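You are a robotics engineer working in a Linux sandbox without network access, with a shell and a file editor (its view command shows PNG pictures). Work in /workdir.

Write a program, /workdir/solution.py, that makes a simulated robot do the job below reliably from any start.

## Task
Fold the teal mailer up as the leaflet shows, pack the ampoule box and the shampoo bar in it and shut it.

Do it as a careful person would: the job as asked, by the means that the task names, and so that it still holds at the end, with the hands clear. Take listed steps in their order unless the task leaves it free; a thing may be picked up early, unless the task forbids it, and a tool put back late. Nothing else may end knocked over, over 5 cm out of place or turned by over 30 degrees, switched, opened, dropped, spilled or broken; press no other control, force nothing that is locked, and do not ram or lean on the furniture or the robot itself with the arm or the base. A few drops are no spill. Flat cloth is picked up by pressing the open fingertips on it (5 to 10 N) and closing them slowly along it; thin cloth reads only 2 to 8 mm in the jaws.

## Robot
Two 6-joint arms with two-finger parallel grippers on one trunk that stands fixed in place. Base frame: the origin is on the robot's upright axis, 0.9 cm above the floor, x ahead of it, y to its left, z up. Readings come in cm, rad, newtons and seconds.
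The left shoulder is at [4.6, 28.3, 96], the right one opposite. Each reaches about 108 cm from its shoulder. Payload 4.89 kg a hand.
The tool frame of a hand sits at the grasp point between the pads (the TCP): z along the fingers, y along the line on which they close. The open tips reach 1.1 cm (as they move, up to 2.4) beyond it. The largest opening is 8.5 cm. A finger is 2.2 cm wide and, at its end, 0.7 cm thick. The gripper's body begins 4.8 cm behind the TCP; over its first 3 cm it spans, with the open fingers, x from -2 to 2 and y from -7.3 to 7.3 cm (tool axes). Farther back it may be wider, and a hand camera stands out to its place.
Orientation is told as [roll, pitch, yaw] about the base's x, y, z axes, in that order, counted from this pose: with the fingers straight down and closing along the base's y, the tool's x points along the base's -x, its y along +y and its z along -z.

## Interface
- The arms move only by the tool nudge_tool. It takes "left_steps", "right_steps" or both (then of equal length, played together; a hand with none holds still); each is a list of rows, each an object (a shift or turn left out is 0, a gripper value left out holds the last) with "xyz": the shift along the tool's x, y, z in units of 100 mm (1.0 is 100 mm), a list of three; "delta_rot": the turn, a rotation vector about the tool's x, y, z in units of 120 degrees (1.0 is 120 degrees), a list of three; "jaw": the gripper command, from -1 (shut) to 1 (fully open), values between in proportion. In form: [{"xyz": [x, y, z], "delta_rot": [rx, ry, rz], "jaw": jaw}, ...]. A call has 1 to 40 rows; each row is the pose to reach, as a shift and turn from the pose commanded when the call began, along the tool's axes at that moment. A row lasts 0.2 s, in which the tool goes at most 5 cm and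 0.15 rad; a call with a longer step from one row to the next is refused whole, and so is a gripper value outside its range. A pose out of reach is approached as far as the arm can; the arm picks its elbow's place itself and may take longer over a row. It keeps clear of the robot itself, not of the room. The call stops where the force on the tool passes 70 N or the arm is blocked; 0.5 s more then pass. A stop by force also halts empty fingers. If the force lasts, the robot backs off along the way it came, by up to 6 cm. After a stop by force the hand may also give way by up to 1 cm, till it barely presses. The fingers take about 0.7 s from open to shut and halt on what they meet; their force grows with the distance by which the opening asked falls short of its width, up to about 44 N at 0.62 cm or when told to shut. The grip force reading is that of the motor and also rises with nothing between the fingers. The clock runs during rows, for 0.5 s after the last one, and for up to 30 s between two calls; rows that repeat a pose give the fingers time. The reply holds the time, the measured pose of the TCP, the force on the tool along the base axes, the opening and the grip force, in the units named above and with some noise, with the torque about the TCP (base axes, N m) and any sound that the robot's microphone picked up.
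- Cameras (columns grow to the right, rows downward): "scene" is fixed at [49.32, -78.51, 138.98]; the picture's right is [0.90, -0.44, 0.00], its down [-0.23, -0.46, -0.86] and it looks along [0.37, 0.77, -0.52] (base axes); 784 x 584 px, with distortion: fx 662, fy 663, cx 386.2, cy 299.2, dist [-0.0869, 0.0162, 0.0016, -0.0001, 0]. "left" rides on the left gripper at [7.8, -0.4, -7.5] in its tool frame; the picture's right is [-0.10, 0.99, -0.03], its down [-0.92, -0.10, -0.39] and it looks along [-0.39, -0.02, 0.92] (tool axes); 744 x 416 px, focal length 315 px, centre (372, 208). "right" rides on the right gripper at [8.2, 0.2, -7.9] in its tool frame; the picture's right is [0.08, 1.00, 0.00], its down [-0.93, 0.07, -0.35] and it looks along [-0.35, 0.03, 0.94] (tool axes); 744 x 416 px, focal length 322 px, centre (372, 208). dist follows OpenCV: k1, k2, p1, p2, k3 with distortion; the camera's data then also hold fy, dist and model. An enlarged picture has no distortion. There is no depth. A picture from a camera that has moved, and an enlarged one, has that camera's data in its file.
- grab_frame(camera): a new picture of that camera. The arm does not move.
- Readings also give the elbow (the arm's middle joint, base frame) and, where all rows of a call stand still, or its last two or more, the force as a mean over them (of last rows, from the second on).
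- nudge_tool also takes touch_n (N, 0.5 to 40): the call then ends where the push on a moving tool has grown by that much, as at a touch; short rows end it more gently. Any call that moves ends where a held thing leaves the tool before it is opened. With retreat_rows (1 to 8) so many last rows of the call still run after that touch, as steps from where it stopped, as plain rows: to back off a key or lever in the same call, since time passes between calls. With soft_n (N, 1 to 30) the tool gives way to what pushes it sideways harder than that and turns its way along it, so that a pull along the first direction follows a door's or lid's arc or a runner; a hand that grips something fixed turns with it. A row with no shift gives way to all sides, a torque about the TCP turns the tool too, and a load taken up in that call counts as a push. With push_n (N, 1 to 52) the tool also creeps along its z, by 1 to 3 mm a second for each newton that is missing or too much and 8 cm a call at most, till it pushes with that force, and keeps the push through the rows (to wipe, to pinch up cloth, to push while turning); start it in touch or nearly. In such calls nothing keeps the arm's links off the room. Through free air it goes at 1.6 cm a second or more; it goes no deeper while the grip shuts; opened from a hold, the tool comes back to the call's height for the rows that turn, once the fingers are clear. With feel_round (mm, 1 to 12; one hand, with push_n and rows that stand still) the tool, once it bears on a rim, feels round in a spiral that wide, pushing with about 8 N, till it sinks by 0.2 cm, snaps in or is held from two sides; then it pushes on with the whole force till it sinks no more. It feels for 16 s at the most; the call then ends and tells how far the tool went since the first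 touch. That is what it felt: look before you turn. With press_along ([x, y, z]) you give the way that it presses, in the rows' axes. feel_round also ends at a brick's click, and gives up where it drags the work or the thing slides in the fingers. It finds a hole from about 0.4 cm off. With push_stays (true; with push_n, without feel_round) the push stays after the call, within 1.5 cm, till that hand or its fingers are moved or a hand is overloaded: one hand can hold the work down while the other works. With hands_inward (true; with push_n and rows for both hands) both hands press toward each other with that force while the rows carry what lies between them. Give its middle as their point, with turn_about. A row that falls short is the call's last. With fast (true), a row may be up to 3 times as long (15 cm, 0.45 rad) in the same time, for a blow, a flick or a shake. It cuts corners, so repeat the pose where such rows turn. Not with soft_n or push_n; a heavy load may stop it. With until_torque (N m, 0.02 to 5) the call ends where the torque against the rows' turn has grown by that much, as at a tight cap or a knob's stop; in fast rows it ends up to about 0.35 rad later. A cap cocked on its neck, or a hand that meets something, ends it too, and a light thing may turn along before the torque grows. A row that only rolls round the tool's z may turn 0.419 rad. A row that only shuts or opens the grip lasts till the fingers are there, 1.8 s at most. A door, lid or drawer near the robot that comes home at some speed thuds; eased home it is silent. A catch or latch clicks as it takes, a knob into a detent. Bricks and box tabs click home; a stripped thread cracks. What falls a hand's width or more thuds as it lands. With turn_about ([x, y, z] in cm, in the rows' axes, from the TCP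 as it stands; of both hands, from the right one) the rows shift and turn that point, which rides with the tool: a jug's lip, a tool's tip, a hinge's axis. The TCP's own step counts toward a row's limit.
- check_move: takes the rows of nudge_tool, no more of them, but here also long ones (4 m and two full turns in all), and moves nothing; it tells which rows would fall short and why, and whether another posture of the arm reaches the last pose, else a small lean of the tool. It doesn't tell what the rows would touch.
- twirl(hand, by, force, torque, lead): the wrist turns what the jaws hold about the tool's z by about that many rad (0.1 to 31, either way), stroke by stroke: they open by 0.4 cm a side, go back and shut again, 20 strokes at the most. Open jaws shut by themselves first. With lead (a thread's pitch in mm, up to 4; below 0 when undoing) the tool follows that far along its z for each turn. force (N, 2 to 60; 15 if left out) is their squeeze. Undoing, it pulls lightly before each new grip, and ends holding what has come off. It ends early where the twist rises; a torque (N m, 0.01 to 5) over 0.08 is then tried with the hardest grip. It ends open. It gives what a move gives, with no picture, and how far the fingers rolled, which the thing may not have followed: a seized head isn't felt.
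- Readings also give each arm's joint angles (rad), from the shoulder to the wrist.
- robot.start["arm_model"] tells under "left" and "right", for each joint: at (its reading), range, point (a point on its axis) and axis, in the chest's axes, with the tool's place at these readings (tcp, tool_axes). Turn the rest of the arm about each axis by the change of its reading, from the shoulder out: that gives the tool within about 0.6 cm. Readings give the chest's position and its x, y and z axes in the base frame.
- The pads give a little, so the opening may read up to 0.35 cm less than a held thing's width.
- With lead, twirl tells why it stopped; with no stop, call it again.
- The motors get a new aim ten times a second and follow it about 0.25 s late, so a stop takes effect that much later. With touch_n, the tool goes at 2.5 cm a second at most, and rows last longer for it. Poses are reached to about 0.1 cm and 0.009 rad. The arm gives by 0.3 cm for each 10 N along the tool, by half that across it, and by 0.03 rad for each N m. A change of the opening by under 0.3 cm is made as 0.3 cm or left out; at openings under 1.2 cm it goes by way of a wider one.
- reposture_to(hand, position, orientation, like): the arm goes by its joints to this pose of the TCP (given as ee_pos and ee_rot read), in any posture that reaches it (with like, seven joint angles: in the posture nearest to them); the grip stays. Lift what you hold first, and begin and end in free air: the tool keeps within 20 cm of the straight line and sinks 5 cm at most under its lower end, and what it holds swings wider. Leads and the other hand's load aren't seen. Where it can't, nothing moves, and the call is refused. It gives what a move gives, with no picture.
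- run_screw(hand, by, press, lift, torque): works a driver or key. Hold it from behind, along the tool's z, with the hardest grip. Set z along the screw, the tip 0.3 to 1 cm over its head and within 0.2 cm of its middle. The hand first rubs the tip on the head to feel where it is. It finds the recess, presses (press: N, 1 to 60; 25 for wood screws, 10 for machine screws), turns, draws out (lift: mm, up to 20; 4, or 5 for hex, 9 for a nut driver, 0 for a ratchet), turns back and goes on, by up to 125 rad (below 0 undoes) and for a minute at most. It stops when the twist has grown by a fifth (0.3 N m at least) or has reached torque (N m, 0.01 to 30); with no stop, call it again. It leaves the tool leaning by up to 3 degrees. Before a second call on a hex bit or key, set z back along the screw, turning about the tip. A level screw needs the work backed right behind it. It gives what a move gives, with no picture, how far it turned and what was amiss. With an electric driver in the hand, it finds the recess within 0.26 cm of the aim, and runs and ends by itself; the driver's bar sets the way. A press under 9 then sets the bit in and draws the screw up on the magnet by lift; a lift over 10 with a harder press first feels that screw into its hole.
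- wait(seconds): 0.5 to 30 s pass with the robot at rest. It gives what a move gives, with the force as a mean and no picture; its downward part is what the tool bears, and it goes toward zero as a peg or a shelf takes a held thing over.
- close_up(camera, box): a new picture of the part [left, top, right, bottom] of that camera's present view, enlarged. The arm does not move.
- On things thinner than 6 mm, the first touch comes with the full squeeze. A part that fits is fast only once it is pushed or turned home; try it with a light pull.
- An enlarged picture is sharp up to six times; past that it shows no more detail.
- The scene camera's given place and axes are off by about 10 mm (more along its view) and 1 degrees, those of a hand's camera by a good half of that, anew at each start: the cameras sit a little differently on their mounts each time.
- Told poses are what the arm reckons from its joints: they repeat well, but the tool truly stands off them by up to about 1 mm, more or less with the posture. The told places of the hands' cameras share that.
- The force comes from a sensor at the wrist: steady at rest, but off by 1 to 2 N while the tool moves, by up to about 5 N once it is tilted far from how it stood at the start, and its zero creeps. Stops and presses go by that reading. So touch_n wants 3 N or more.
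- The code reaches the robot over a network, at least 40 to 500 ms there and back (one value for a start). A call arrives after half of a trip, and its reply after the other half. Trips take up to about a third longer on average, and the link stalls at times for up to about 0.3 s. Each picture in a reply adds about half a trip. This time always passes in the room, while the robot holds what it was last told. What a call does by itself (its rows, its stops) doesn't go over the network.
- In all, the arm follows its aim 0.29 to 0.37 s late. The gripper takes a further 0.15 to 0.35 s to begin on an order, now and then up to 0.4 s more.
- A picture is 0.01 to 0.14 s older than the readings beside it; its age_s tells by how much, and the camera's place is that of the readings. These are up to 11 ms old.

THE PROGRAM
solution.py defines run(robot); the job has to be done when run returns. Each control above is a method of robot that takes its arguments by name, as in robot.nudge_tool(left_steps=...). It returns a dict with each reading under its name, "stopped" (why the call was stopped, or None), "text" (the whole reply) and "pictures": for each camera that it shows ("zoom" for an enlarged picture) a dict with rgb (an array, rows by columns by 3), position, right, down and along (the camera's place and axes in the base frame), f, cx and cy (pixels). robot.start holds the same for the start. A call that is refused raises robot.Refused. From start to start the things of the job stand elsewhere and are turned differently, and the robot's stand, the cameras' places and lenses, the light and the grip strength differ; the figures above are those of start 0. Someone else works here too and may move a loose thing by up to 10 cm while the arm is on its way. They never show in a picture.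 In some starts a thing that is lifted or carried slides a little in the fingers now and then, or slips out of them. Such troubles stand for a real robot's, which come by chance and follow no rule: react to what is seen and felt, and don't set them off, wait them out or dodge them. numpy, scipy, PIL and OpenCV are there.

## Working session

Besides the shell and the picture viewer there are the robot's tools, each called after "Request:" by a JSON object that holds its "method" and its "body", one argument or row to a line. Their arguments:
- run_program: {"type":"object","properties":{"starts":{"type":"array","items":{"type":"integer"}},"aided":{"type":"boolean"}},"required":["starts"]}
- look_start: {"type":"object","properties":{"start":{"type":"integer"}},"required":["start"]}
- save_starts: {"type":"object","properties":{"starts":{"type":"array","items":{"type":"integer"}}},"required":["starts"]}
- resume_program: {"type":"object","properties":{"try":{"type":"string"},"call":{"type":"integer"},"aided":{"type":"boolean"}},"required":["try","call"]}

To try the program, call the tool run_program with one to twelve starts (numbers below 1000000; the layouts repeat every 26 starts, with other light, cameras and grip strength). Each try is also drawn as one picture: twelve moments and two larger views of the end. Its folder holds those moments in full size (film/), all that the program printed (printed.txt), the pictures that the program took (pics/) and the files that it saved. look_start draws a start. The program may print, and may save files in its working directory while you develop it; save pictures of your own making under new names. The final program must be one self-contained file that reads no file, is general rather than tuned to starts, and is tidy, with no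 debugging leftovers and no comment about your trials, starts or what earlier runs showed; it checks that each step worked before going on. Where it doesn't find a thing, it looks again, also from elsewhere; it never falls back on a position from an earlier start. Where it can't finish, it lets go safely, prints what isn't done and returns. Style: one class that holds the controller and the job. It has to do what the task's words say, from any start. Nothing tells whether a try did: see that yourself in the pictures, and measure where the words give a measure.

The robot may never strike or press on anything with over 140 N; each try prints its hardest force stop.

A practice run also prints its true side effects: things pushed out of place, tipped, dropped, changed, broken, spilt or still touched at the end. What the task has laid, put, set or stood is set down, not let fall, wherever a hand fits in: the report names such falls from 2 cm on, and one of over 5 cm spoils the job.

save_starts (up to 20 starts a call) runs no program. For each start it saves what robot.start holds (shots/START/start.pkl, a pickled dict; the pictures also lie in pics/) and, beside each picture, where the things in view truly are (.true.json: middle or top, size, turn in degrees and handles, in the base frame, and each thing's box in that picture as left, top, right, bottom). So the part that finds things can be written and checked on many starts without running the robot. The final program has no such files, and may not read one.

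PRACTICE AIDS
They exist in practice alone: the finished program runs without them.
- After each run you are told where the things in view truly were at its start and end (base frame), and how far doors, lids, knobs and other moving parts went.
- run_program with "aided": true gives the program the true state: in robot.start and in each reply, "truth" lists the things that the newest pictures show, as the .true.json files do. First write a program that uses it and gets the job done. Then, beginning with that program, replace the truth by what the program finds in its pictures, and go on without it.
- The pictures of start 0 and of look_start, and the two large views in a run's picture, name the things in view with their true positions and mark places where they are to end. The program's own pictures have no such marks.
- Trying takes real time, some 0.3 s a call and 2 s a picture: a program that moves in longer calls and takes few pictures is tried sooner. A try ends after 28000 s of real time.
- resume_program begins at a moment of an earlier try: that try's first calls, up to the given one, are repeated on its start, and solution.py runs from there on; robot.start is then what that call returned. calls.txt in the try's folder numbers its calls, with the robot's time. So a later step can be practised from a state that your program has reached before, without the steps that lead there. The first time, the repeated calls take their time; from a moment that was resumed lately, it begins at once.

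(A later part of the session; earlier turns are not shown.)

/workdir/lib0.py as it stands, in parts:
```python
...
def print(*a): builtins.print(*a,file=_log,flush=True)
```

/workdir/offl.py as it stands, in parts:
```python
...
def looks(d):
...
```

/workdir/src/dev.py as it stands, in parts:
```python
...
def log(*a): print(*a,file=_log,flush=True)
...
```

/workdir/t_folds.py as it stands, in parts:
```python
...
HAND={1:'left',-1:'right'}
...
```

View /workdir/view/m.png

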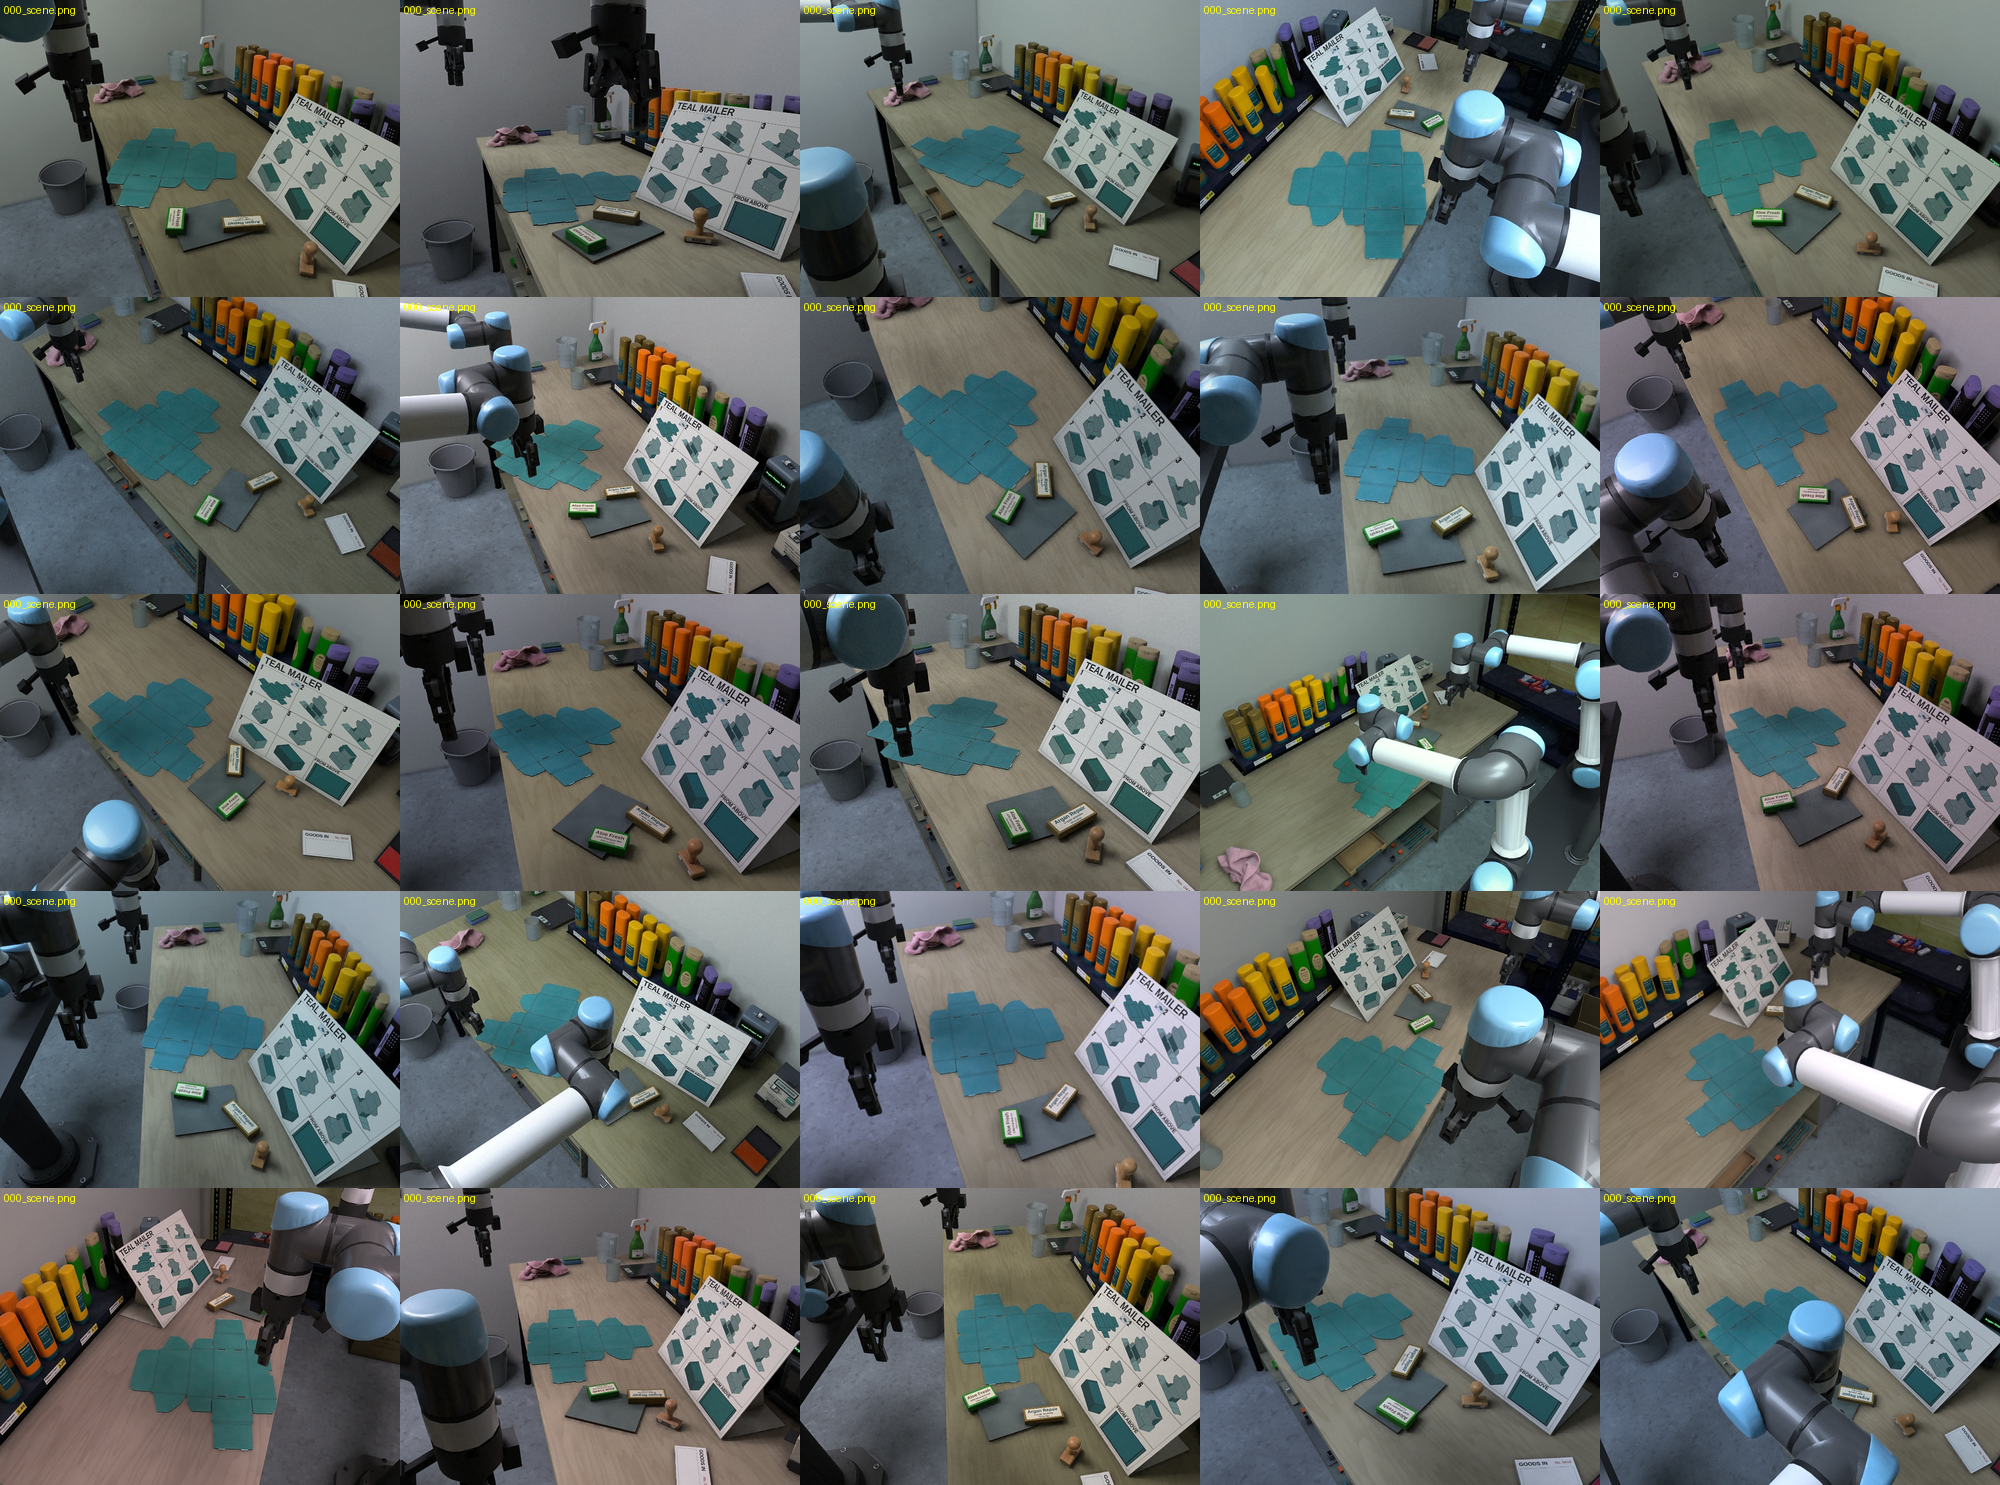

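```bash
cd /workdir && python3 - <<'E'
from offl import *
import re
for d in sorted(glob.glob('runs/06[348]_*')):
    L=looks(d); o=[]
    for line in open(d+'/log.txt'):
        m=re.match(r'(\d+) #(\d+) gripped ([\d.]+) (\d+)',line)
        if m:
            l=L[int(m[2])]; ld=l['state']['load']
            if ld: r=l['reading']; h=HAND[ld.side]; o.append(f"{'a' if ld.size[0]>9.7 else 's'}{m[4]}>{r[h+'_grasp_force']:.0f}({r[h+'_opening']-float(m[3]):+.2f})")
    print(d[-3:],*o,end=' | ')
E
```

```text
t58 a16>0(-0.59) a17>16(+0.00) s17>15(-0.03) | t59 a13>12(+0.00) s13>13(+0.00) | t60 a11>11(+0.00) s12>11(+0.00) | t61 a12>12(+0.00) s15>15(+0.00) | t62 a11>12(+0.00) s11>11(+0.00) | t63 a17>17(+0.00) s17>17(+0.00) | t64 a14>14(+0.00) s19>19(+0.00) | t65 a16>16(+0.00) s14>14(+0.00) | t66 a18>16(+0.00) s16>0(-0.44) s19>19(+0.00) | t67 a12>13(+0.00) s13>13(+0.00) | t68 a12>12(+0.00) s10>10(+0.00) | t69 a12>12(+0.00) s10>10(+0.00) | t70 | t71 a11>10(+0.00) s18>18(+0.00) | t72 | t73 a20>17(+0.00) s21>21(+0.00) | t74 a11>11(+0.00) s11>10(+0.00) | t75 a32>0(-0.04) a17>17(+0.00) s17>16(+0.00) | t76 a15>15(+0.00) s12>12(+0.00) | t77 a10>10(+0.00) s19>0(-0.57) s10>10(+0.00) | 103 a15>15(+0.00) s14>14(+0.00) | t78 a12>12(+0.00) s20>20(+0.00) | t79 a17>17(+0.00) s14>13(+0.00) | t80 a14>14(+0.00) s14>15(+0.00) | t81 a20>20(+0.00) s16>16(+0.00) | t82 a13>14(+0.00) s13>13(+0.00) | t83 a16>16(+0.00) s16>17(+0.00) | t85 a18>18(+0.00) s18>18(+0.00) | t88 a17>16(+0.00) s17>17(+0.00) | t96 a34>2(+0.08) a35>3(+0.07) a23>23(+0.00) s20>20(+0.00) | 
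```

```bash
cd /workdir && ls && wc -l src/*.py && cat src/h_pack.py | head -c 22000
```

```text
build.py
dry.py
ed.py
hm
kin.py
lg
lg2
lib0.py
lk.py
log.txt
mont.py
offl.py
old
pics
pk.py
runs
shots
sm
solution.py
src
start0
t2.py
t3.py
t4.py
t5.py
t_alike.py
t_b.py
t_cl.py
t_creep.py
t_far.py
t_find.py
t_folds.py
t_ik.py
t_item.py
t_look.py
t_map.py
t_relook.py
t_route.py
t_same.py
t_st.py
t_wedge.py
tools.py
view
x1.py
x2.py
x3.py
x4.py
zm
   326 src/a_geom.py
   338 src/b_vision.py
   249 src/c_motion.py
   249 src/d_sight.py
    74 src/dev.py
   284 src/e_walls.py
   105 src/f_sides.py
   118 src/g_lid.py
   272 src/h_pack.py
    65 src/i_run.py
  2080 total

    # ------------------------------------------------------------ finding the goods

    def close_view(self, view, point):
        """An enlarged view of what lies within ten cm of a point."""
        whole = np.array(view.rgb.shape[1::-1])
        half = whole * min(0.5, 10 * view.focal[1] / whole[1] / abs((point - view.frame[:3, 3]) @ view.frame[:3, 2]))
        middle = np.clip(project(view, point), half, whole - half)
        box = np.int32([middle - half, middle + half]).ravel().tolist()
        return self.view(view.camera, self.robot.close_up(camera=view.camera, box=box)["pictures"]["zoom"])

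    def sightings(self, name):
        """Each thing on the bench that looks like this one, with the hands looking from ever new places.

        One that shows no label comes after the others, and counts only if it lies near the mailer.
        """
        colour, size = GOODS[name]
        for side, along in ((None, 0), (RIGHT, -30), (LEFT, 0), (RIGHT, -60), (LEFT, 30)):
            if side:
                self.step_back(-side)
                self.aim_camera(side, self.base[:3, 3] + self.bench[:3, :3] @ (4, along, 0), 42)
            plain = []
            for view in map(self.view, CAMERAS):
                for pixel in blobs((colour(view.tint) > 0) & (view.hidden == 0), 12):
                    spot = on_level(view, pixel, self.bench[2, 3] + 1.7)
                    if self.depth(spot) > -2 and min(self.span(arm, spot) for arm in HAND) < 112:
                        close = self.close_view(view, spot)
                        block = find_block(close, colour, size, spot)
                        self.note("sight %s %s %.2f %d" % (view.camera, spot.round(), block.share, shows_label(close, block)))
                        if block.share > 0.6 and shows_label(close, block):
                            yield block
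                        elif block.share > 0.6 and distance(block.place, self.base) < 65:
                            plain.append(block)
            yield from plain

    def give_way(self, side, block):
        """Take a hand out of the other one's way to a block."""
        if side * (block.place - self.base)[:3, 3] @ self.bench[:3, 1] > self.size[0] / 2:
            self.park(side)
        else:
            self.step_back(side)

    def measure(self, side, block, range_):
        """Fit a block to two views of a hand's camera, and note the coloured things that stand around it."""
        middle = block.place[:3, 3]
        across = np.cross(Z, self.homeward(side, middle))
        cells = middle + np.mgrid[-14:15, -14:15, -1:7].reshape(3, -1).T
        closes, coloured = [], True
        self.give_way(-side, block)
        for way in (-side, side):
            view = self.view_from(side, middle + 7 * way * across, range_)
            closes.append(self.close_view(view, middle))
            tint = sample(view.tint, project(view, cells))
            coloured &= np.array([brown(tint), green(tint)]).reshape(2, -1, 8) > 0
        cells = cells[(coloured & coloured[..., :2].any(axis=-1, keepdims=True)).any(axis=0).ravel()]
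        block = fit_block(closes, block, np.r_[2, 2, 1, 5, 5, 15, 0.06 * block.size])
        block.neighbours = cells[block_gap(block.place, block.size * (1, 1, 9), cells) > 1.2]
        self.note("measured", block=block)
        return block

    def find_goods(self, name):
        for block in self.sightings(name):
            side = min(HAND, key=lambda arm: self.span(arm, block.place[:3, 3]) + 6 * arm)
            near_mailer = distance(block.place, self.base) < 18
            block = self.measure(side, block, 38 if near_mailer or side == LEFT else 27)
            if block.share > 0.55:
                return block
        return None

    def shows_inside(self, name):
        """Whether a thing's colour shows in the mailer, however the thing may lie."""
        self.step_back(RIGHT)
        self.overlook(LEFT)
        view = self.view("left")
        inside = silhouette(view, self.outlines(self.base)[:1]) > 0
        return (GOODS[name][0](view.tint)[::2, ::2] > 0)[inside].sum() > 0.03 * inside.sum()

    def offset(self, block):
        return apply(np.linalg.inv(self.base), block.place[:3, 3])

    def lies_inside(self, block):
        """Whether a block is in the mailer, clear of lid, flap and wings; the first one has to bear the second."""
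        length, width, height = self.size
        x, y, z = apply(np.linalg.inv(self.base), np.vstack(block_faces(block.place, block.size))).T
        clear = (x > 0.5 - width / 2) & (x < width / 2 + 0.5) & (np.abs(y) < length / 2 - 1.1) & (z < height - 0.2)
        return bool(clear.all() and (self.packed or abs(x.mean()) < 1.2))

    # ------------------------------------------------------------ packing

    def surroundings(self, block):
        """Points on all that a hand at a block has to keep clear of."""
        tall = self.clutter[self.clutter[:, 2] > self.bench[2, 3] + LOW_THINGS + 0.5]
        tall = tall[block_gap(block.place, block.size * (1, 1, 9), tall) > 3]
        return np.vstack([tall, block.neighbours, apply(self.base, self.card_points())])

    def grips(self, block, attempt):
        """For each arm that reaches a block, its most upright grip with room for the hand; the better one first."""
        size, opening, points = block.size, block.size[1] + 2, self.surroundings(block)
        rated = []
        for side, end, roll, lean in itertools.product(HAND, (1, -1), (0, 180), range(0 if self.packed else 10, 46, 5)):
            grip = SimpleNamespace(side=side, end=end, roll=roll, lean=lean)
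            goal = block.place @ grip_pose(size, grip, lean)
            if self.reaches(side, [goal, backed(goal, 6), pose(2 * Z) @ goal, pose(2 * Z) @ backed(goal, 6)], 0.7):
                room = min(self.clearance(t, opening, points) for t in (pose(0.3 * Z) @ goal, backed(goal, 3)))
                variety = 3 * attempt * end * (-1) ** attempt
                rated.append((lean + 8 * side + roll / 30 - 40 * min(room, 1.0) + variety, grip))
        best = {}
        for _, grip in sorted(rated, key=lambda pair: pair[0]):
            self.note("grip %.0f %s" % (_, list(vars(grip).values()))) if grip.side not in best else 0
            best.setdefault(grip.side, grip)
        return list(best.values())

    def laying_path(self, size, grip):
        """Poses in the mailer's frame from above it until a block's low end lands, and on until the block lies flat."""
        ground = CARD / 2 + sum(self.packed.values())
        heading = 90 * grip.side * grip.end + grip.roll
        place = level_pose(0.1, 0, ground + size[2] / 2, heading)
        arc = [place @ grip_pose(size, grip, 0, pitch) for pitch in sweep(grip.lean, 0, 2)]
        over_rim = self.size[2] + 2.5 - ground
        return [pose(shift) @ arc[0] for shift in (over_rim * Z - 2.5 * X, (over_rim - 3.5) * Z - X, 1.8 * Z)] + arc

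    def pick_up(self, block, grip):
        """Take a block with a light grip; False if it is no longer where it was seen."""
        side, width = grip.side, block.size[1]
        hold = grip_pose(block.size, grip, grip.lean)
        self.give_way(-side, block)
        self.travel(side, block.place @ backed(hold, 6), opening=width + 2)
        block = fit_block([self.view(HAND[side])], block, (1, 1, 0, 0, 0, 10, 0, 0, 0))
        self.note("before", block=block)
        if block.share < 0.65:
            return False
        goal = block.place @ hold
        if not self.follow(side, [backed(goal, 4), goal], step=0.4, touch_n=6):
            raise RuntimeError("the fingers met something on their way down")
        for opening in np.arange(width + 0.3, width - 1.2, -0.32):
            self.grip(side, opening)
            if self.read(side, "grasp_force") > 10:
                break
        else:
            raise RuntimeError("it isn't between the fingers")
        self.note("gripped %.2f %.0f" % (self.opening(side), self.read(side, "grasp_force")))
        self.load = SimpleNamespace(side=side, place=np.linalg.inv(hold), size=block.size, taken_at=goal)
        self.move(side, pose(2 * Z) @ goal, pose(2 * Z) @ backed(goal, 6), step=1.0)
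        return True

    def set_down(self, side, path):
        """Lower the load along a path until it or the hand rests on something, and let go."""
        self.follow(side, [*path, pose(-0.5 * Z) @ path[-1]], step=0.12, touch_n=5)
        self.note("down", block=SimpleNamespace(place=self.tool(side) @ self.load.place, size=self.load.size, share=0))
        self.load = None
        self.move(side, pose(0.15 * Z) @ self.aim[side], opening=self.opening(side) + 0.7, rest=5)
        self.move(side, backed(self.aim[side], 7), step=1.0)

    def make_way(self, block, grip):
        """Put the mailer where this hand can lay a block in it, and out of the way of the arm as it fetches it."""
        chain, path = self.chain[grip.side], self.laying_path(block.size, grip)
        goal = block.place @ grip_pose(block.size, grip, grip.lean)
        arm = cKDTree(arm_spine(chain, arm_inverse(chain, goal)))

        def margin(card):
            return min(arm.query(card)[0].min() - 6, bar_gaps(goal, block.size[1] + 2, card).min() - 1)

        faces = block_faces(block.place, block.size)
        self.clutter = np.vstack([self.clutter, *(panel_points(face, 1.0) for face in faces)])
        return self.arrange({grip.side: [path[0], path[-1]]}, self.footprint(), margin=margin)

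    def lay_in(self, block, grip):
        """Lay the load in the middle of the mailer, on whatever is in it already, and see where it has ended up."""
        side, path = grip.side, self.laying_path(block.size, grip)
        self.approach(side, path[0])
        self.work(side, *path[:3], step=1.0)
        self.set_down(side, self.base @ np.array(path[3:]))
        self.work(side, path[0])
        self.look(side)
        block.place = self.base @ path[-1] @ np.linalg.inv(grip_pose(block.size, grip, 0))
        return self.measure(side, block, 38)

    def pass_on(self, block, grip):
        """Move a block to a free part of the bench where the other hand can take it; else make room for that."""
        side, hold = grip.side, grip_pose(block.size, grip, grip.lean)
        card = apply(self.base, self.card_points())
        points = np.vstack([self.clutter, block.neighbours, card])
        middle, heading = block.place[:3, 3], np.degrees(np.arctan2(block.place[1, 0], block.place[0, 0]))
        shifts = np.mgrid[-24:11:2, -30:31:2, -40:41:20].reshape(3, -1).T
        for x, y, angle in sorted(shifts, key=lambda shift: np.linalg.norm(shift * (1, 1, 0.1))):
            place = level_pose(middle[0] + x, middle[1] + y, self.bench[2, 3] + block.size[2] / 2, heading + angle)
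            others = [place @ grip_pose(block.size, SimpleNamespace(end=end, roll=0, lean=10), 10) for end in (1, -1)]
            if (self.depth(place[:3, 3]) > 8 and self.reaches(side, [place @ hold, pose(8 * Z) @ place @ hold], 1)
                    and block_gap(place, block.size, points).min() > 3
                    and self.clearance(pose(Z) @ place @ hold, 5.0, points) > 1
                    and any(self.reaches(-side, [t], 3) and self.clearance(pose(Z) @ t, 7.0, points) > 1.3
                            for t in others)):
                self.note("pass on %d %d %d" % (x, y, angle))
                if self.pick_up(block, grip):
                    self.travel(side, pose(3 * Z) @ place @ hold)
                    self.set_down(side, [place @ hold])
                return
        limit = (side * card[:, 1]).max() - 4
        if not self.arrange({-side: [self.rim_hold(-side)[0]]}, self.footprint(),
                            margin=lambda card: limit - (side * card[:, 1]).max()):
            raise RuntimeError("neither hand can bring it to the mailer")

    def lay_flat(self, block, grip):
        """Tip a block that stands on its side over, the way that has more room."""
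        side, (_, width, height) = grip.side, block.size
        hold = grip_pose(block.size, grip, grip.lean)
        points = np.vstack([block.neighbours, apply(self.base, self.card_points())])
        goals = [block.place @ turn_about(np.array([0, way * width / 2, -height / 2]), X, -50 * way) @ hold
                 for way in (1, -1)]
        goals = [t for t in goals if self.reaches(side, [t, backed(t, 7)], 1) and self.clearance(t, 3.0, points) > 0.5]
        if not goals:
            raise RuntimeError("it stands on its side, with no room to tip it over")
        points = self.obstacles(side)
        goal = max(goals, key=lambda t: self.clearance(backed(t, 7), 3.0, points) + min(self.depth(t[:3, 3]), 6))
        if self.pick_up(block, grip):
            self.travel(side, pose(4 * Z) @ goal)
            self.set_down(side, [goal])

    def draw_nearer(self, block):
        """Hook the shut fingers behind a block that lies too far off for a grip, and draw it toward the arm."""
        middle, points = block.place[:3, 3], self.surroundings(block)
        side = min(HAND, key=lambda arm: self.span(arm, middle))
        homeward, across = self.homeward(side, middle), unit(block.place[:3, 1] * (1, 1, 0))
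        way = across * np.sign(across @ homeward)
        for lean, roll in itertools.product(range(0, 50, 5), (0, 90, -90)):
            behind = tip_pose(middle - (block.size[1] / 2 + 3) * way, leaning(homeward, lean) @ turn(Z, roll))
            path = [pose(shift) @ behind for shift in (5 * Z, 0.3 * Z, 0.3 * Z + 5 * way)]
            if self.reaches(side, path, 1.5) and min(self.clearance(pose(Z) @ t, 0.0, points) for t in path) > 1:
                self.give_way(-side, block)
                self.travel(side, path[0], opening=0.0)
                self.follow(side, path, step=0.3, touch_n=8)
                return self.move(side, pose(5 * Z) @ self.aim[side], step=1.0)
        raise RuntimeError("it lies out of reach")

    def slide_to_middle(self, block):
        """Draw a block in the mailer away from the walls, with the finger tips on its top."""
        top = self.offset(block) + block.size[2] / 2 * Z
        side, above = LEFT if top[1] > 0 else RIGHT, tip_pose(top + Z, leaning(-X, 0))
        self.prepare(side, [above, backed(above, 8)], *self.rim_hold(-side), inside=self.footprint())
        self.travel(side, self.base @ backed(above, 8), opening=0.0)
        self.work(side, above, step=1.0)
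        if self.touch(side, -2 * Z):
            self.follow(side, [self.shifted(side, top * (-1, -1, 0))], step=0.2, push_n=5)
        self.move(side, backed(self.aim[side], 9))

    def fetch(self, block, attempt):
        """Bring a block nearer to being packed; returns it as it was last seen."""
        grips = self.grips(block, attempt)
        if not grips:
            self.draw_nearer(block)
        elif block.size[2] > block.size[1]:
            self.lay_flat(block, grips[0])
        elif (grip := next((grip for grip in grips if self.make_way(block, grip)), None)) is None:
            self.pass_on(block, grips[0])
        elif self.pick_up(block, grip):
            return self.lay_in(block, grip)
        return block

    def pack(self, name, attempt):
        block = self.find_goods(name)
        if block is None:
            if not self.shows_inside(name):
                raise RuntimeError(f"the {name} isn't in sight")
            self.packed[name] = GOODS[name][1][2]
            return True
        if (np.abs(self.offset(block)[1::-1]) > self.size[:2] / 2).any():
            block = self.fetch(block, attempt)
        elif not self.lies_inside(block):
            self.slide_to_middle(block)
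        if block.share > 0.4 and self.lies_inside(block):
            self.packed[name] = block.size[2]
        return name in self.packed
```

```bash
cd /workdir && cat src/i_run.py | head -c 9000
```

```text
    # ------------------------------------------------------------ the whole job

    def steps(self):
        """The leaflet's steps in their order: what is done, the method, and its arguments."""
        walls = "back", "front"
        return [("find the flat mailer", self.survey),
                ("lift an ear as a handle", self.raise_handle),
                ("raise the front wall", self.raise_front),
                ("raise the back wall", self.raise_back),
                *[(f"turn in the {HAND[side]} {wall} ear", self.turn_ear, wall, side)
                  for side in HAND for wall in walls],
                *[(f"square the {wall} wall", self.square_wall, wall, RIGHT) for wall in walls[::-1]],
                *[(f"fold and lock the {HAND[side]} side wall", self.fold_side, side) for side in (RIGHT, LEFT)],
                *[(f"fold the lid's {HAND[side]} wing", self.fold_wing, side) for side in HAND],
                ("crease the tuck flap", self.crease_flap, LEFT),
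                *[(f"pack the {name}", self.pack, name) for name in GOODS],
                ("shut the lid", self.shut_lid, LEFT)]

    def let_go(self):
        """Put back what is carried, release the card, and take both hands clear."""
        load = self.load
        with contextlib.suppress(*self.troubles):
            if load and self.read(load.side, "grasp_force") > 6:
                self.travel(load.side, pose(2 * Z) @ load.taken_at)
                self.set_down(load.side, [load.taken_at])
        self.load = None
        for side in sorted(HAND, key=lambda side: side == self.pressing) if self.base is not None else ():
            with contextlib.suppress(*self.troubles):
                if 0.1 < self.opening(side) < 2:
                    self.grip(side, 3.0)
                self.step_back(side)

    def perform(self, what, step, *arguments):
        """Try a step until its own check says that it has worked."""
        upset = False
        for attempt in range(ATTEMPTS):
            try:
                if upset and self.base is not None:
                    self.look(LEFT)
                upset = False
                if step(*arguments, attempt % 5):
                    self.mark(what)
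                    return True
                self.note("== NOT YET " + what)
            except self.troubles as trouble:
                self.note("== TROUBLE " + what, 1)
                print(f"Trying to {what}: {trouble}")
                upset = True
                self.let_go()
        return False

    def do_job(self):
        steps = self.steps()
        while steps and self.perform(*steps[0]):
            del steps[0]
        self.let_go()
        if steps:
            print("Not done: " + "; ".join(what for what, *_ in steps))
        else:
            print("The mailer is folded, packed and shut.")


def run(robot):
    MailerJob(robot).do_job()
```

```bash
cd /workdir && cat src/c_motion.py | head -c 17000; cat src/dev.py x1.py build.py | head -c 7000
```

```text
class MailerJob:
    """The controller of both arms and the steps of the job."""

    def __init__(self, robot):
        self.robot = robot
        self.troubles = RuntimeError, robot.Refused
        self.reading = robot.start
        chest = np.array(robot.start["chest position"])
        self.chain = {s: arm_chain(robot.start["arm_model"][HAND[s]], chest) for s in HAND}
        self.aim = {s: self.tool(s) for s in HAND}
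        self.rig = {s: np.linalg.inv(self.aim[s]) @ told_frame(robot.start["pictures"][HAND[s]]) for s in HAND}
        self.mount = {camera: np.eye(4) for camera in CAMERAS}
        self.wood = {camera: np.float32([-0.05, -0.2]) for camera in CAMERAS}
        self.size = np.array([19.0, 11.0, 7.0])
        self.panels = blank_panels(*self.size)
        self.bench = None
        self.base = None
        self.folds = {}
        self.locked = {}
        self.clicks = 0
        self.clutter = np.zeros((0, 3))
        self.pressing = None
        self.load = None
        self.packed = {}

    # ------------------------------------------------------------ readings

    def read(self, side, name):
        return np.array(self.reading[f"{HAND[side]}_{name}"], float)

    def tool(self, side):
        axes = Rotation.from_euler("xyz", self.read(side, "ee_rot")).as_matrix() @ FINGERS_DOWN
        return pose(self.read(side, "ee_pos"), axes)

    def joints(self, side):
        return np.delete(self.read(side, "joint angles"), 2)

    def opening(self, side):
        return float(np.clip(self.read(side, "opening"), 0, FULL_OPENING))

    def homeward(self, side, point):
        """The level way from a point to an arm's shoulder."""
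        return unit((self.chain[side]["point"][0] - point) * (1, 1, 0))

    def toward_arm(self, side):
        """The level way from the mailer to an arm's shoulder, in the mailer's frame."""
        return self.homeward(side, self.base[:3, 3]) @ self.base[:3, :3]

    def span(self, side, point):
        return np.linalg.norm((self.chain[side]["point"][0] - point)[:2])

    def reaches(self, side, poses, spare=0.0):
        """Whether an arm can take all these poses, with some reach to spare."""
        return all(arm_inverse(self.chain[side], pose(-more * self.homeward(side, t[:3, 3])) @ t) is not None
                   for t in poses for more in {spare, 0.0})

    # ------------------------------------------------------------ motion

    def follow(self, side, poses, step=3.0, swing=8.0, opening=None, rest=0, **options):
        """Move through the poses in rows of at most `step` cm and `swing` degrees.

        Returns False where the move was stopped on the way.
        """
        path = [self.aim[side]]
        for goal in poses:
            last = path[-1]
            angle = np.degrees(np.linalg.norm(rotvec(last[:3, :3].T @ goal[:3, :3])))
            count = int(np.ceil(max(distance(goal, last) / step, angle / swing, 1e-6)))
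            path += [blend(last, goal, (i + 1) / count) for i in range(count)]
        path = path[1:] + [path[-1]] * rest
        self.pressing = None if self.pressing == side else self.pressing
        for first in range(0, len(path), 40):
            part = path[first:first + 40]
            jaw = {} if opening is None else {"jaw": float(np.clip(2 * opening / FULL_OPENING - 1, -1, 1))}
            rows = [{"xyz": (shift[:3, 3] / 10).tolist(),
                     "delta_rot": (np.degrees(rotvec(shift[:3, :3])) / 120).tolist(), **jaw}
                    for shift in np.linalg.inv(self.aim[side]) @ np.array(part)]
            self.reading = self.robot.nudge_tool(**{HAND[side] + "_steps": rows}, **options)
            self.clicks += len(re.findall(r"heard:.*click", self.reading["text"]))
            stopped = self.reading["stopped"]
            exact = not (stopped or "push_n" in options or "out of reach" in self.reading["text"])
            self.aim[side] = part[-1] if exact else self.tool(side)
            if stopped and "left the tool" in stopped and not self.load:
                row = re.search(r"row (\d+)", stopped)
                done = first + (int(row.group(1)) if row else len(part)) - 1
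                return self.follow(side, path[done:], step, swing, opening, **options)
            if stopped:
                return False
        return True

    def move(self, side, *poses, **options):
        if not self.follow(side, poses, **options) or distance(self.aim[side], poses[-1]) > 1:
            raise RuntimeError(f"the {HAND[side]} hand was stopped on its way")

    def work(self, side, *poses, **options):
        """Move through poses that are given in the mailer's frame."""
        self.move(side, *self.base @ np.array(poses), **options)

    def shifted(self, side, shift):
        """A hand's pose, shifted along the mailer's axes."""
        return pose(self.base[:3, :3] @ shift) @ self.aim[side]

    def touch(self, side, shift, force=3.5):
        """Feel along the mailer's axes, and tell whether something was met."""
        return not self.follow(side, [self.shifted(side, shift)], step=0.07, touch_n=force)

    def press(self, side, force, seconds, **options):
        """Push straight down on what the hand touches."""
        self.follow(side, [], rest=5 * seconds, push_n=force, press_along=(-self.aim[side][2, :3]).tolist(), **options)

    def grip(self, side, opening):
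        self.follow(side, [], opening=opening, rest=1)
        return self.opening(side)

    def wait(self, seconds):
        self.reading = self.robot.wait(seconds=seconds)

    # ------------------------------------------------------------ ways through free air

    def obstacles(self, side):
        """Points on all that this hand has to keep clear of."""
        other = hand_points(self.aim[-side], self.opening(-side))
        return np.vstack([other, apply(self.base, self.card_points()), self.clutter])

    def clearances(self, tool, opening, points):
        """The room left to the fingers, to the rest of a hand and to its load, by the points and by the bench."""
        near = points[np.linalg.norm(points - apply(tool, -12 * Z), axis=1) < 25]
        depth, _, height = hand_points(np.linalg.inv(self.bench) @ tool, opening).T
        gaps = [*np.split(bar_gaps(tool, opening, near), [2]), np.maximum(height, -depth)]
        if self.load:
            place = tool @ self.load.place
            depth, _, height = apply(np.linalg.inv(self.bench), np.vstack(block_faces(place, self.load.size))).T
            gaps += [np.minimum(height, depth.mean()), block_gap(place, self.load.size, near)]
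        return np.array([gap.min(initial=9.0) for gap in gaps])

    def clearance(self, tool, opening, points):
        return self.clearances(tool, opening, points).min()

    def swing_path(self, side, start, goal):
        """Poses on a straight line, turning the way that the joints' ranges allow."""
        chain = self.chain[side]
        first, last = arm_inverse(chain, start), arm_inverse(chain, goal)
        if first is None or last is None:
            return None
        count = int(max(np.abs(last - first).max() / 0.2, distance(goal, start) / 3)) + 2
        path = [pose(blend(start, goal, share)[:3, 3], arm_forward(chain, first + share * (last - first))[0][:3, :3])
                for share in np.linspace(0, 1, count)[1:-1]]
        return path + [goal] if self.reaches(side, path) else None

    def ways_out(self, side, end, opening, points):
        """Free poses that a straight move links with this one, each with the room left on that move."""
        own = self.clearances(end, opening, points)
        ways = [(end, 0.0)]
        back, aside = self.base[:3, 0], side * self.base[:3, 1]
        for way in map(unit, (Z, -end[:3, 2], aside + 0.3 * Z, Z - 0.2 * back, Z - back)):
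            spare = 0.0
            for length in np.r_[1:12, 12:29:2]:
                place = pose(length * way) @ end
                if not self.reaches(side, [place]):
                    break
                room = self.clearances(place, opening, points)
                if (room < np.minimum(own, 0) - 0.12).any() and length > 1:
                    break
                wanted = np.minimum(own, max(own.min(), 1.0)) - 0.3 + 0.05 * length
                spare = min(spare, *room - np.minimum(wanted, ROOM))
                if length % 6 == 4 and room.min() > min(own.min(), ROOM):
                    ways.append((place, spare))
        return own.min(), ways

    def come_free(self, side):
        """Lift a hand off what it presses, and bring it back from the edge of its reach."""
        if self.pressing == side:
            self.follow(side, [pose(1.5 * Z) @ self.aim[side]], step=0.4)
        if not self.reaches(side, [self.tool(side)]):
            way_home = (blend(self.tool(side), self.chain[side]["tool"], share) for share in sweep(0.02, 1, 0.02))
            self.move(side, next(t for t in way_home if self.reaches(side, [t], 0.5)), step=1.0)

    def travel(self, side, goal, opening=None):
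        """Go through free air by the shortest way that keeps clear of things."""
        self.come_free(side)
        start, points = self.tool(side), self.obstacles(side)
        before = self.opening(side)
        after = before if opening is None else opening
        (room_first, firsts), (room_last, lasts) = (self.ways_out(side, start, before, points),
                                                    self.ways_out(side, goal, after, points))
        routes = sorted(itertools.product(firsts, lasts),
                        key=lambda route: path_length([start, route[0][0], route[1][0], goal]))
        best, best_spare = None, -np.inf
        for (first, spare_first), (last, spare_last) in routes:
            spare = min(spare_first, spare_last)
            path = self.swing_path(side, first, last) if spare > best_spare else None
            for tool in path or []:
                wanted = min(ROOM, room_first - 0.3 + 0.3 * path_length([start, tool]),
                             room_last - 0.3 + 0.3 * path_length([tool, goal]))
                room = self.clearance(tool, after, points)
                spare = min(spare, room - wanted + 3 * min(room - min(room_first, room_last, 0), 0))
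                if spare <= best_spare:
                    break
            if path and spare > best_spare:
                best, best_spare = (first, path), spare
            if best_spare >= 0:
                break
        if best is None or best_spare < -ROOM:
            raise RuntimeError(f"the {HAND[side]} hand has no free way to {np.round(goal[:3, 3])}")
        self.note("travel %.1f %.0f" % (best_spare, path_length([start, best[0], *best[1], goal]))) if best_spare < 0 else 0
        self.aim[side] = start
        first, path = best
        if first is not start:
            self.move(side, first, step=np.clip(2 * room_first, 1.5, 4.0))
        pause = [first] * (5 if abs(after - before) > 1 else 0)
        stride = np.clip(2 * room_last, 1.2, 4.0) / (distance(path[-1], goal) + 0.01)
        ending = [blend(path[-1], goal, share) for share in sweep(0, 1, stride)[1:]]
        self.move(side, *pause, *path, *ending, step=4.5 if best_spare > -0.5 else 2.0, swing=8.4, opening=opening)

    def approach(self, side, goal, opening=None):
        """Go to a pose in the mailer's frame, and follow the mailer if it has been moved meanwhile."""
        for _ in range(3):
            self.travel(side, self.base @ goal, opening)
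            self.look(side)
            if distance(self.aim[side], self.base @ goal) < 0.8:
                return
        raise RuntimeError("the mailer doesn't stay where it was seen")

    def step_back(self, side):
        """Take a hand to its own side of the mailer, from where its camera overlooks it."""
        length, _, height = self.size
        for toward in (side * Y, unit(side * Y - X)):
            goal = self.base @ pose((length / 2 + 14) * toward + (-3, 0, height + 10), leaning(toward, 22))
            if self.reaches(side, [goal]):
                break
        if distance(self.aim[side], goal) > 3:
            self.travel(side, goal)

    # ------------------------------------------------------------ the mailer's state

    def panel(self, name, folds=None):
        """Where a panel is in the mailer's frame, or where it would be with these folds."""
        return panel_poses(self.panels, np.eye(4), {**self.folds, **(folds or {})})[name]

    def card_points(self):
        poses = panel_poses(self.panels, np.eye(4), self.folds)
        return np.vstack([apply(poses[name], panel_points(outline, 0.9))
                          for name, (*_, outline) in self.panels.items()])

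    def depth(self, points):
        """How far behind the bench's front edge the points lie."""
        return (points - self.bench[:3, 3]) @ self.bench[:3, 0]

# ======================= development harness
import sys, pickle, time, base64, copy, traceback
_log=open('log.txt','w'); _looks=open('looks.pkl','wb')
def log(*a): print(*a,file=_log,flush=True)
NAMES={'front wall':'front','back wall':'back','lid':'lid','tuck flap':'flap'}
for _s,_n in HAND.items():
    for _a,_b in (('front ear','front ear'),('back ear','back ear'),('outer wall','outer'),('wall top','top'),('inner wall','inner'),('lid wing','wing')):
        NAMES[f'{_n} {_a}']=(_b,_s)
def short(k): return k if isinstance(k,str) else ('L' if k[1]>0 else 'R')+''.join(w[0] for w in k[0].split())
STAGES='survey handle front back lbe lfe rbe ears sqf square rside lside lwing wings flap ampoule shampoo shut'.split()
class Spy:
    def __init__(s,r):
        s.r=r; s.Refused=r.Refused; s.start=dict(r.start); s.T={}; s.fresh=[]; s.up(r.start)
    def up(s,r):
        if 'truth' in r:
            s.fresh=[t['name'].replace('teal mailer ','') for t in r['truth']]
            for n,t in zip(s.fresh,r['truth']): s.T[n]=t
    def __getattr__(s,name):
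        def f(**kw):
            r=getattr(s.r,name)(**kw); s.up(r)
            if name in('grab_frame','close_up'):
                c=kw['camera']; j=s.job
                pickle.dump(dict(camera=c,zoom=name=='close_up',picture={k:v for k,v in r['pictures']['zoom' if name=='close_up' else c].items() if k!='rgb'},reading={k:v for k,v in j.reading.items() if k not in('pictures','text','truth','arm_model')},
                                 T={n:s.T[n] for n in s.fresh},state=j.state()),_looks); _looks.flush(); j.npic+=1
            if name in('nudge_tool','reposture_to','wait'):
                extra=[l[:150] for l in r['text'].split('\n') if not l.startswith(('time','stops so far','left_','right_','chest','left joints','right joints')) and 'changed by as much' not in l and ('left the tool' not in l or s.job.load)]
                if extra: log('  NOTE',r['time'],extra)
            return r
        return f
class Dev(MailerJob):
    def __init__(s,robot,state=None):
        spy=Spy(robot); spy.job=s
        st=pickle.loads(base64.b64decode(state)) if state else {}
        if st:
            spy.T={**st.pop('_T'),**spy.T}; s.robot=spy; s.reading=spy.start; s.__dict__.update({'locked':{},'clicks':0,'load':None,'packed':{},**st}); s.panels=blank_panels(*s.size)
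            if 'stage' in st and 'done' not in st: s.done=STAGES.index(s.stage)+1
            if 'locked' not in st:
                for d in HAND:
                    if s.folds.get(('outer',d),0)>80: s.locked.update({(n,d):90 for n in ("outer", "top", "inner", "front ear", "back ear")},front=88.5,back=88.5)
                s.folds.update(s.locked)
        else: super().__init__(spy); s.scam={k:v for k,v in robot.start['pictures']['scene'].items() if k!='rgb'}
        s.npic=0; s.shown={}; s.troubles=RuntimeError,robot.Refused
    def state(s): return {k:v for k,v in s.__dict__.items() if k not in('robot','reading','panels','matches','views','troubles','until') and not callable(v)}
    def mark(s,name):
        if ' ' in name:
            s.done=getattr(s,'done',0)+1; name=STAGES[s.done-1]; s.note('== '+name)
            if name=='survey' and s.robot.T: log(s.size.round(2),s.robot.T['teal mailer']['size'])
        s.reading=s.robot.wait(seconds=.5)
        pickle.dump({**s.state(),'_T':s.robot.T},open(f'mark_{name}.pkl','wb')); log('MARK',name,s.reading['time'])
    def shot(s,size=42,at=None):
        cam=s.scam; P=s.base[:3,3]+[0,0,6] if at is None else at
        d=P-cam['position']; z=d@cam['along']; u=cam['cx']+cam['f']*(d@cam['right'])/z; v=cam['cy']+cam['f']*(d@cam['down'])/z; k=cam['f']*size/z/2
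        u=np.clip(u,k,784-k); v=np.clip(v,.75*k,584-.75*k)
        s.robot.close_up(camera='scene',box=[int(max(0,u-k)),int(max(0,v-.75*k)),int(min(784,u+k)),int(min(584,v+.75*k))])
    def note(s,tag,pic=0,block=None):
        if block:
            tag+=f" sh{block.share:.2f} {block.size.round(2)}"
            t=s.robot.T.get('ampoule box' if block.size[0]>9.7 else 'shampoo bar')
            if t: tag+=f" {'' if t['name'] in s.robot.fresh else '~'}true{t['size']} off{apply(np.linalg.inv(block.place),t['centre']).round(2)} yaw{(np.degrees(np.arctan2(block.place[1,0],block.place[0,0]))-t['yaw']+90)%180-90:.1f} tilt{t['tilt']}({np.degrees(np.arccos(min(1,block.place[2,2]))):.0f}) inbox{apply(np.linalg.inv(s.base),t['centre']).round(1)}"
        if 'TROUBLE' in tag: e=sys.exc_info()[1]; tag+=f': {e} '+'<'.join(f.name for f in traceback.extract_tb(e.__traceback__)[:0:-1])
        if s.base is None: return log(tag)
        if pic: s.shot()
        T=s.robot.T; r=s.reading; txt=f"{r['time']:.0f} #{s.npic} {tag} "+' '.join(f"{h[0].upper()}{np.round(r[h+'_force']).astype(int).tolist()}o{r[h+'_opening']:.1f}".replace(' ','') for h in('left','right') if np.linalg.norm(r[h+'_force'])>3.5)
        if 'teal mailer' in T:
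            m=T['teal mailer']; e=-apply(np.linalg.inv(s.base),m['centre']); h=(np.degrees(np.arctan2(s.base[1,0],s.base[0,0]))-m['yaw']-90+180)%360-180
            txt+=f" |{'' if 'teal mailer' in s.robot.fresh else '~'} e({e[0]:.2f},{e[1]:.2f},{e[2]:.2f},{h:.1f})"+(f" tilt{m['tilt']}" if m['tilt'] else '')
            for n,k in NAMES.items():
                if n in s.robot.fresh:
                    v=(T[n]['now'],s.folds.get(k,0)); o=s.shown.get(n,(0,0))
                    if max(abs(v[0]-o[0]),abs(v[1]-o[1]))>1.4: txt+=f" {short(k)}={v[0]:.0f}"+(f"({v[1]:.0f})" if abs(v[1]-o[1])>.01 else ''); s.shown[n]=v
        log(txt)
    def steps(s): return super().steps()[getattr(s,'done',0):getattr(s,'until',99)]
def run(robot): main(Dev(robot,STATE))
def main(j): j.do_job()
import sys,glob,base64,re,os
parts=sorted(glob.glob('src/?_*.py'))
src=''.join(open(p).read() for p in parts)
a=sys.argv[1:]
if a and a[0]=='final':
    src=re.sub(r'\n *self\.(note|mark|shot)\(.*','',src)
else:
    state=None
    if len(a)>1:
        d=glob.glob(f'runs/{int(a[1]):03d}_*')[0] if a[1].isdigit() else 'runs/'+a[1]
        state=base64.b64encode(open(f'{d}/mark_{a[2]}.pkl','rb').read()).decode()
        t=[l.split()[2] for l in open(d+'/log.txt') if l.startswith('MARK '+a[2]+' ')][-1]
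        print(d,[l.strip() for l in open(d+'/calls.txt') if l.split()[1]==t and 'wait' in l])
    src+=open('src/dev.py').read()+f'\nSTATE={state!r}\n'+open(a[0]).read()
compile(src,'s','exec'); open('solution.py','w').write(src)
```

```bash
cd /workdir && ls runs | tail -15; grep -n -E "gripped|TROUBLE|down|NOT YET" runs/068_start96/log.txt | head -c 3000
```

```text
064_start76
064_start77
065_start70
066_start72
067_start72
068_start103
068_start78
068_start79
068_start80
068_start81
068_start82
068_start83
068_start85
068_start88
068_start96
102:668 #112 == NOT YET fold and lock the left side wall R[-2,-2,34]o0.0 | e(0.00,-0.08,-0.01,0.3)
149:975 #172 gripped 4.37 34  | e(-0.10,-0.18,-0.01,-0.4)
151:976 #173 == TROUBLE pack the ampoule box: the right hand was stopped on its way move<pick_up<fetch<pack  | e(-0.10,-0.18,-0.01,-0.4)
159:1002 #184 gripped 4.32 35  | e(-0.10,-0.18,-0.01,-0.3)
161:1002 #185 == TROUBLE pack the ampoule box: the right hand was stopped on its way move<pick_up<fetch<pack  | e(-0.10,-0.18,-0.01,-0.3)
178:1041 #209 gripped 4.32 23  | e(-0.12,-0.20,-0.01,-0.4)
180:1055 #212 down sh0.00 [11.74  4.31  1.99] true[11.8, 4.5, 1.9] off[ 0.17 -0.07  0.12] yaw0.3 tilt7(9) inbox[0.3 0.3 1.8]  | e(-0.11,-0.03,-0.01,-0.3)
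191:1088 #229 gripped 4.73 20  | e(-0.09,-0.03,-0.01,-0.3)
193:1101 #232 down sh0.00 [8.81 4.75 2.23] true[8.9, 4.8, 2.2] off[ 0.13  0.01 -0.08] yaw0.5 tilt5(5) inbox[0.1 0.2 3.6]  | e(-0.09,-0.11,-0.01,-0.4)
```

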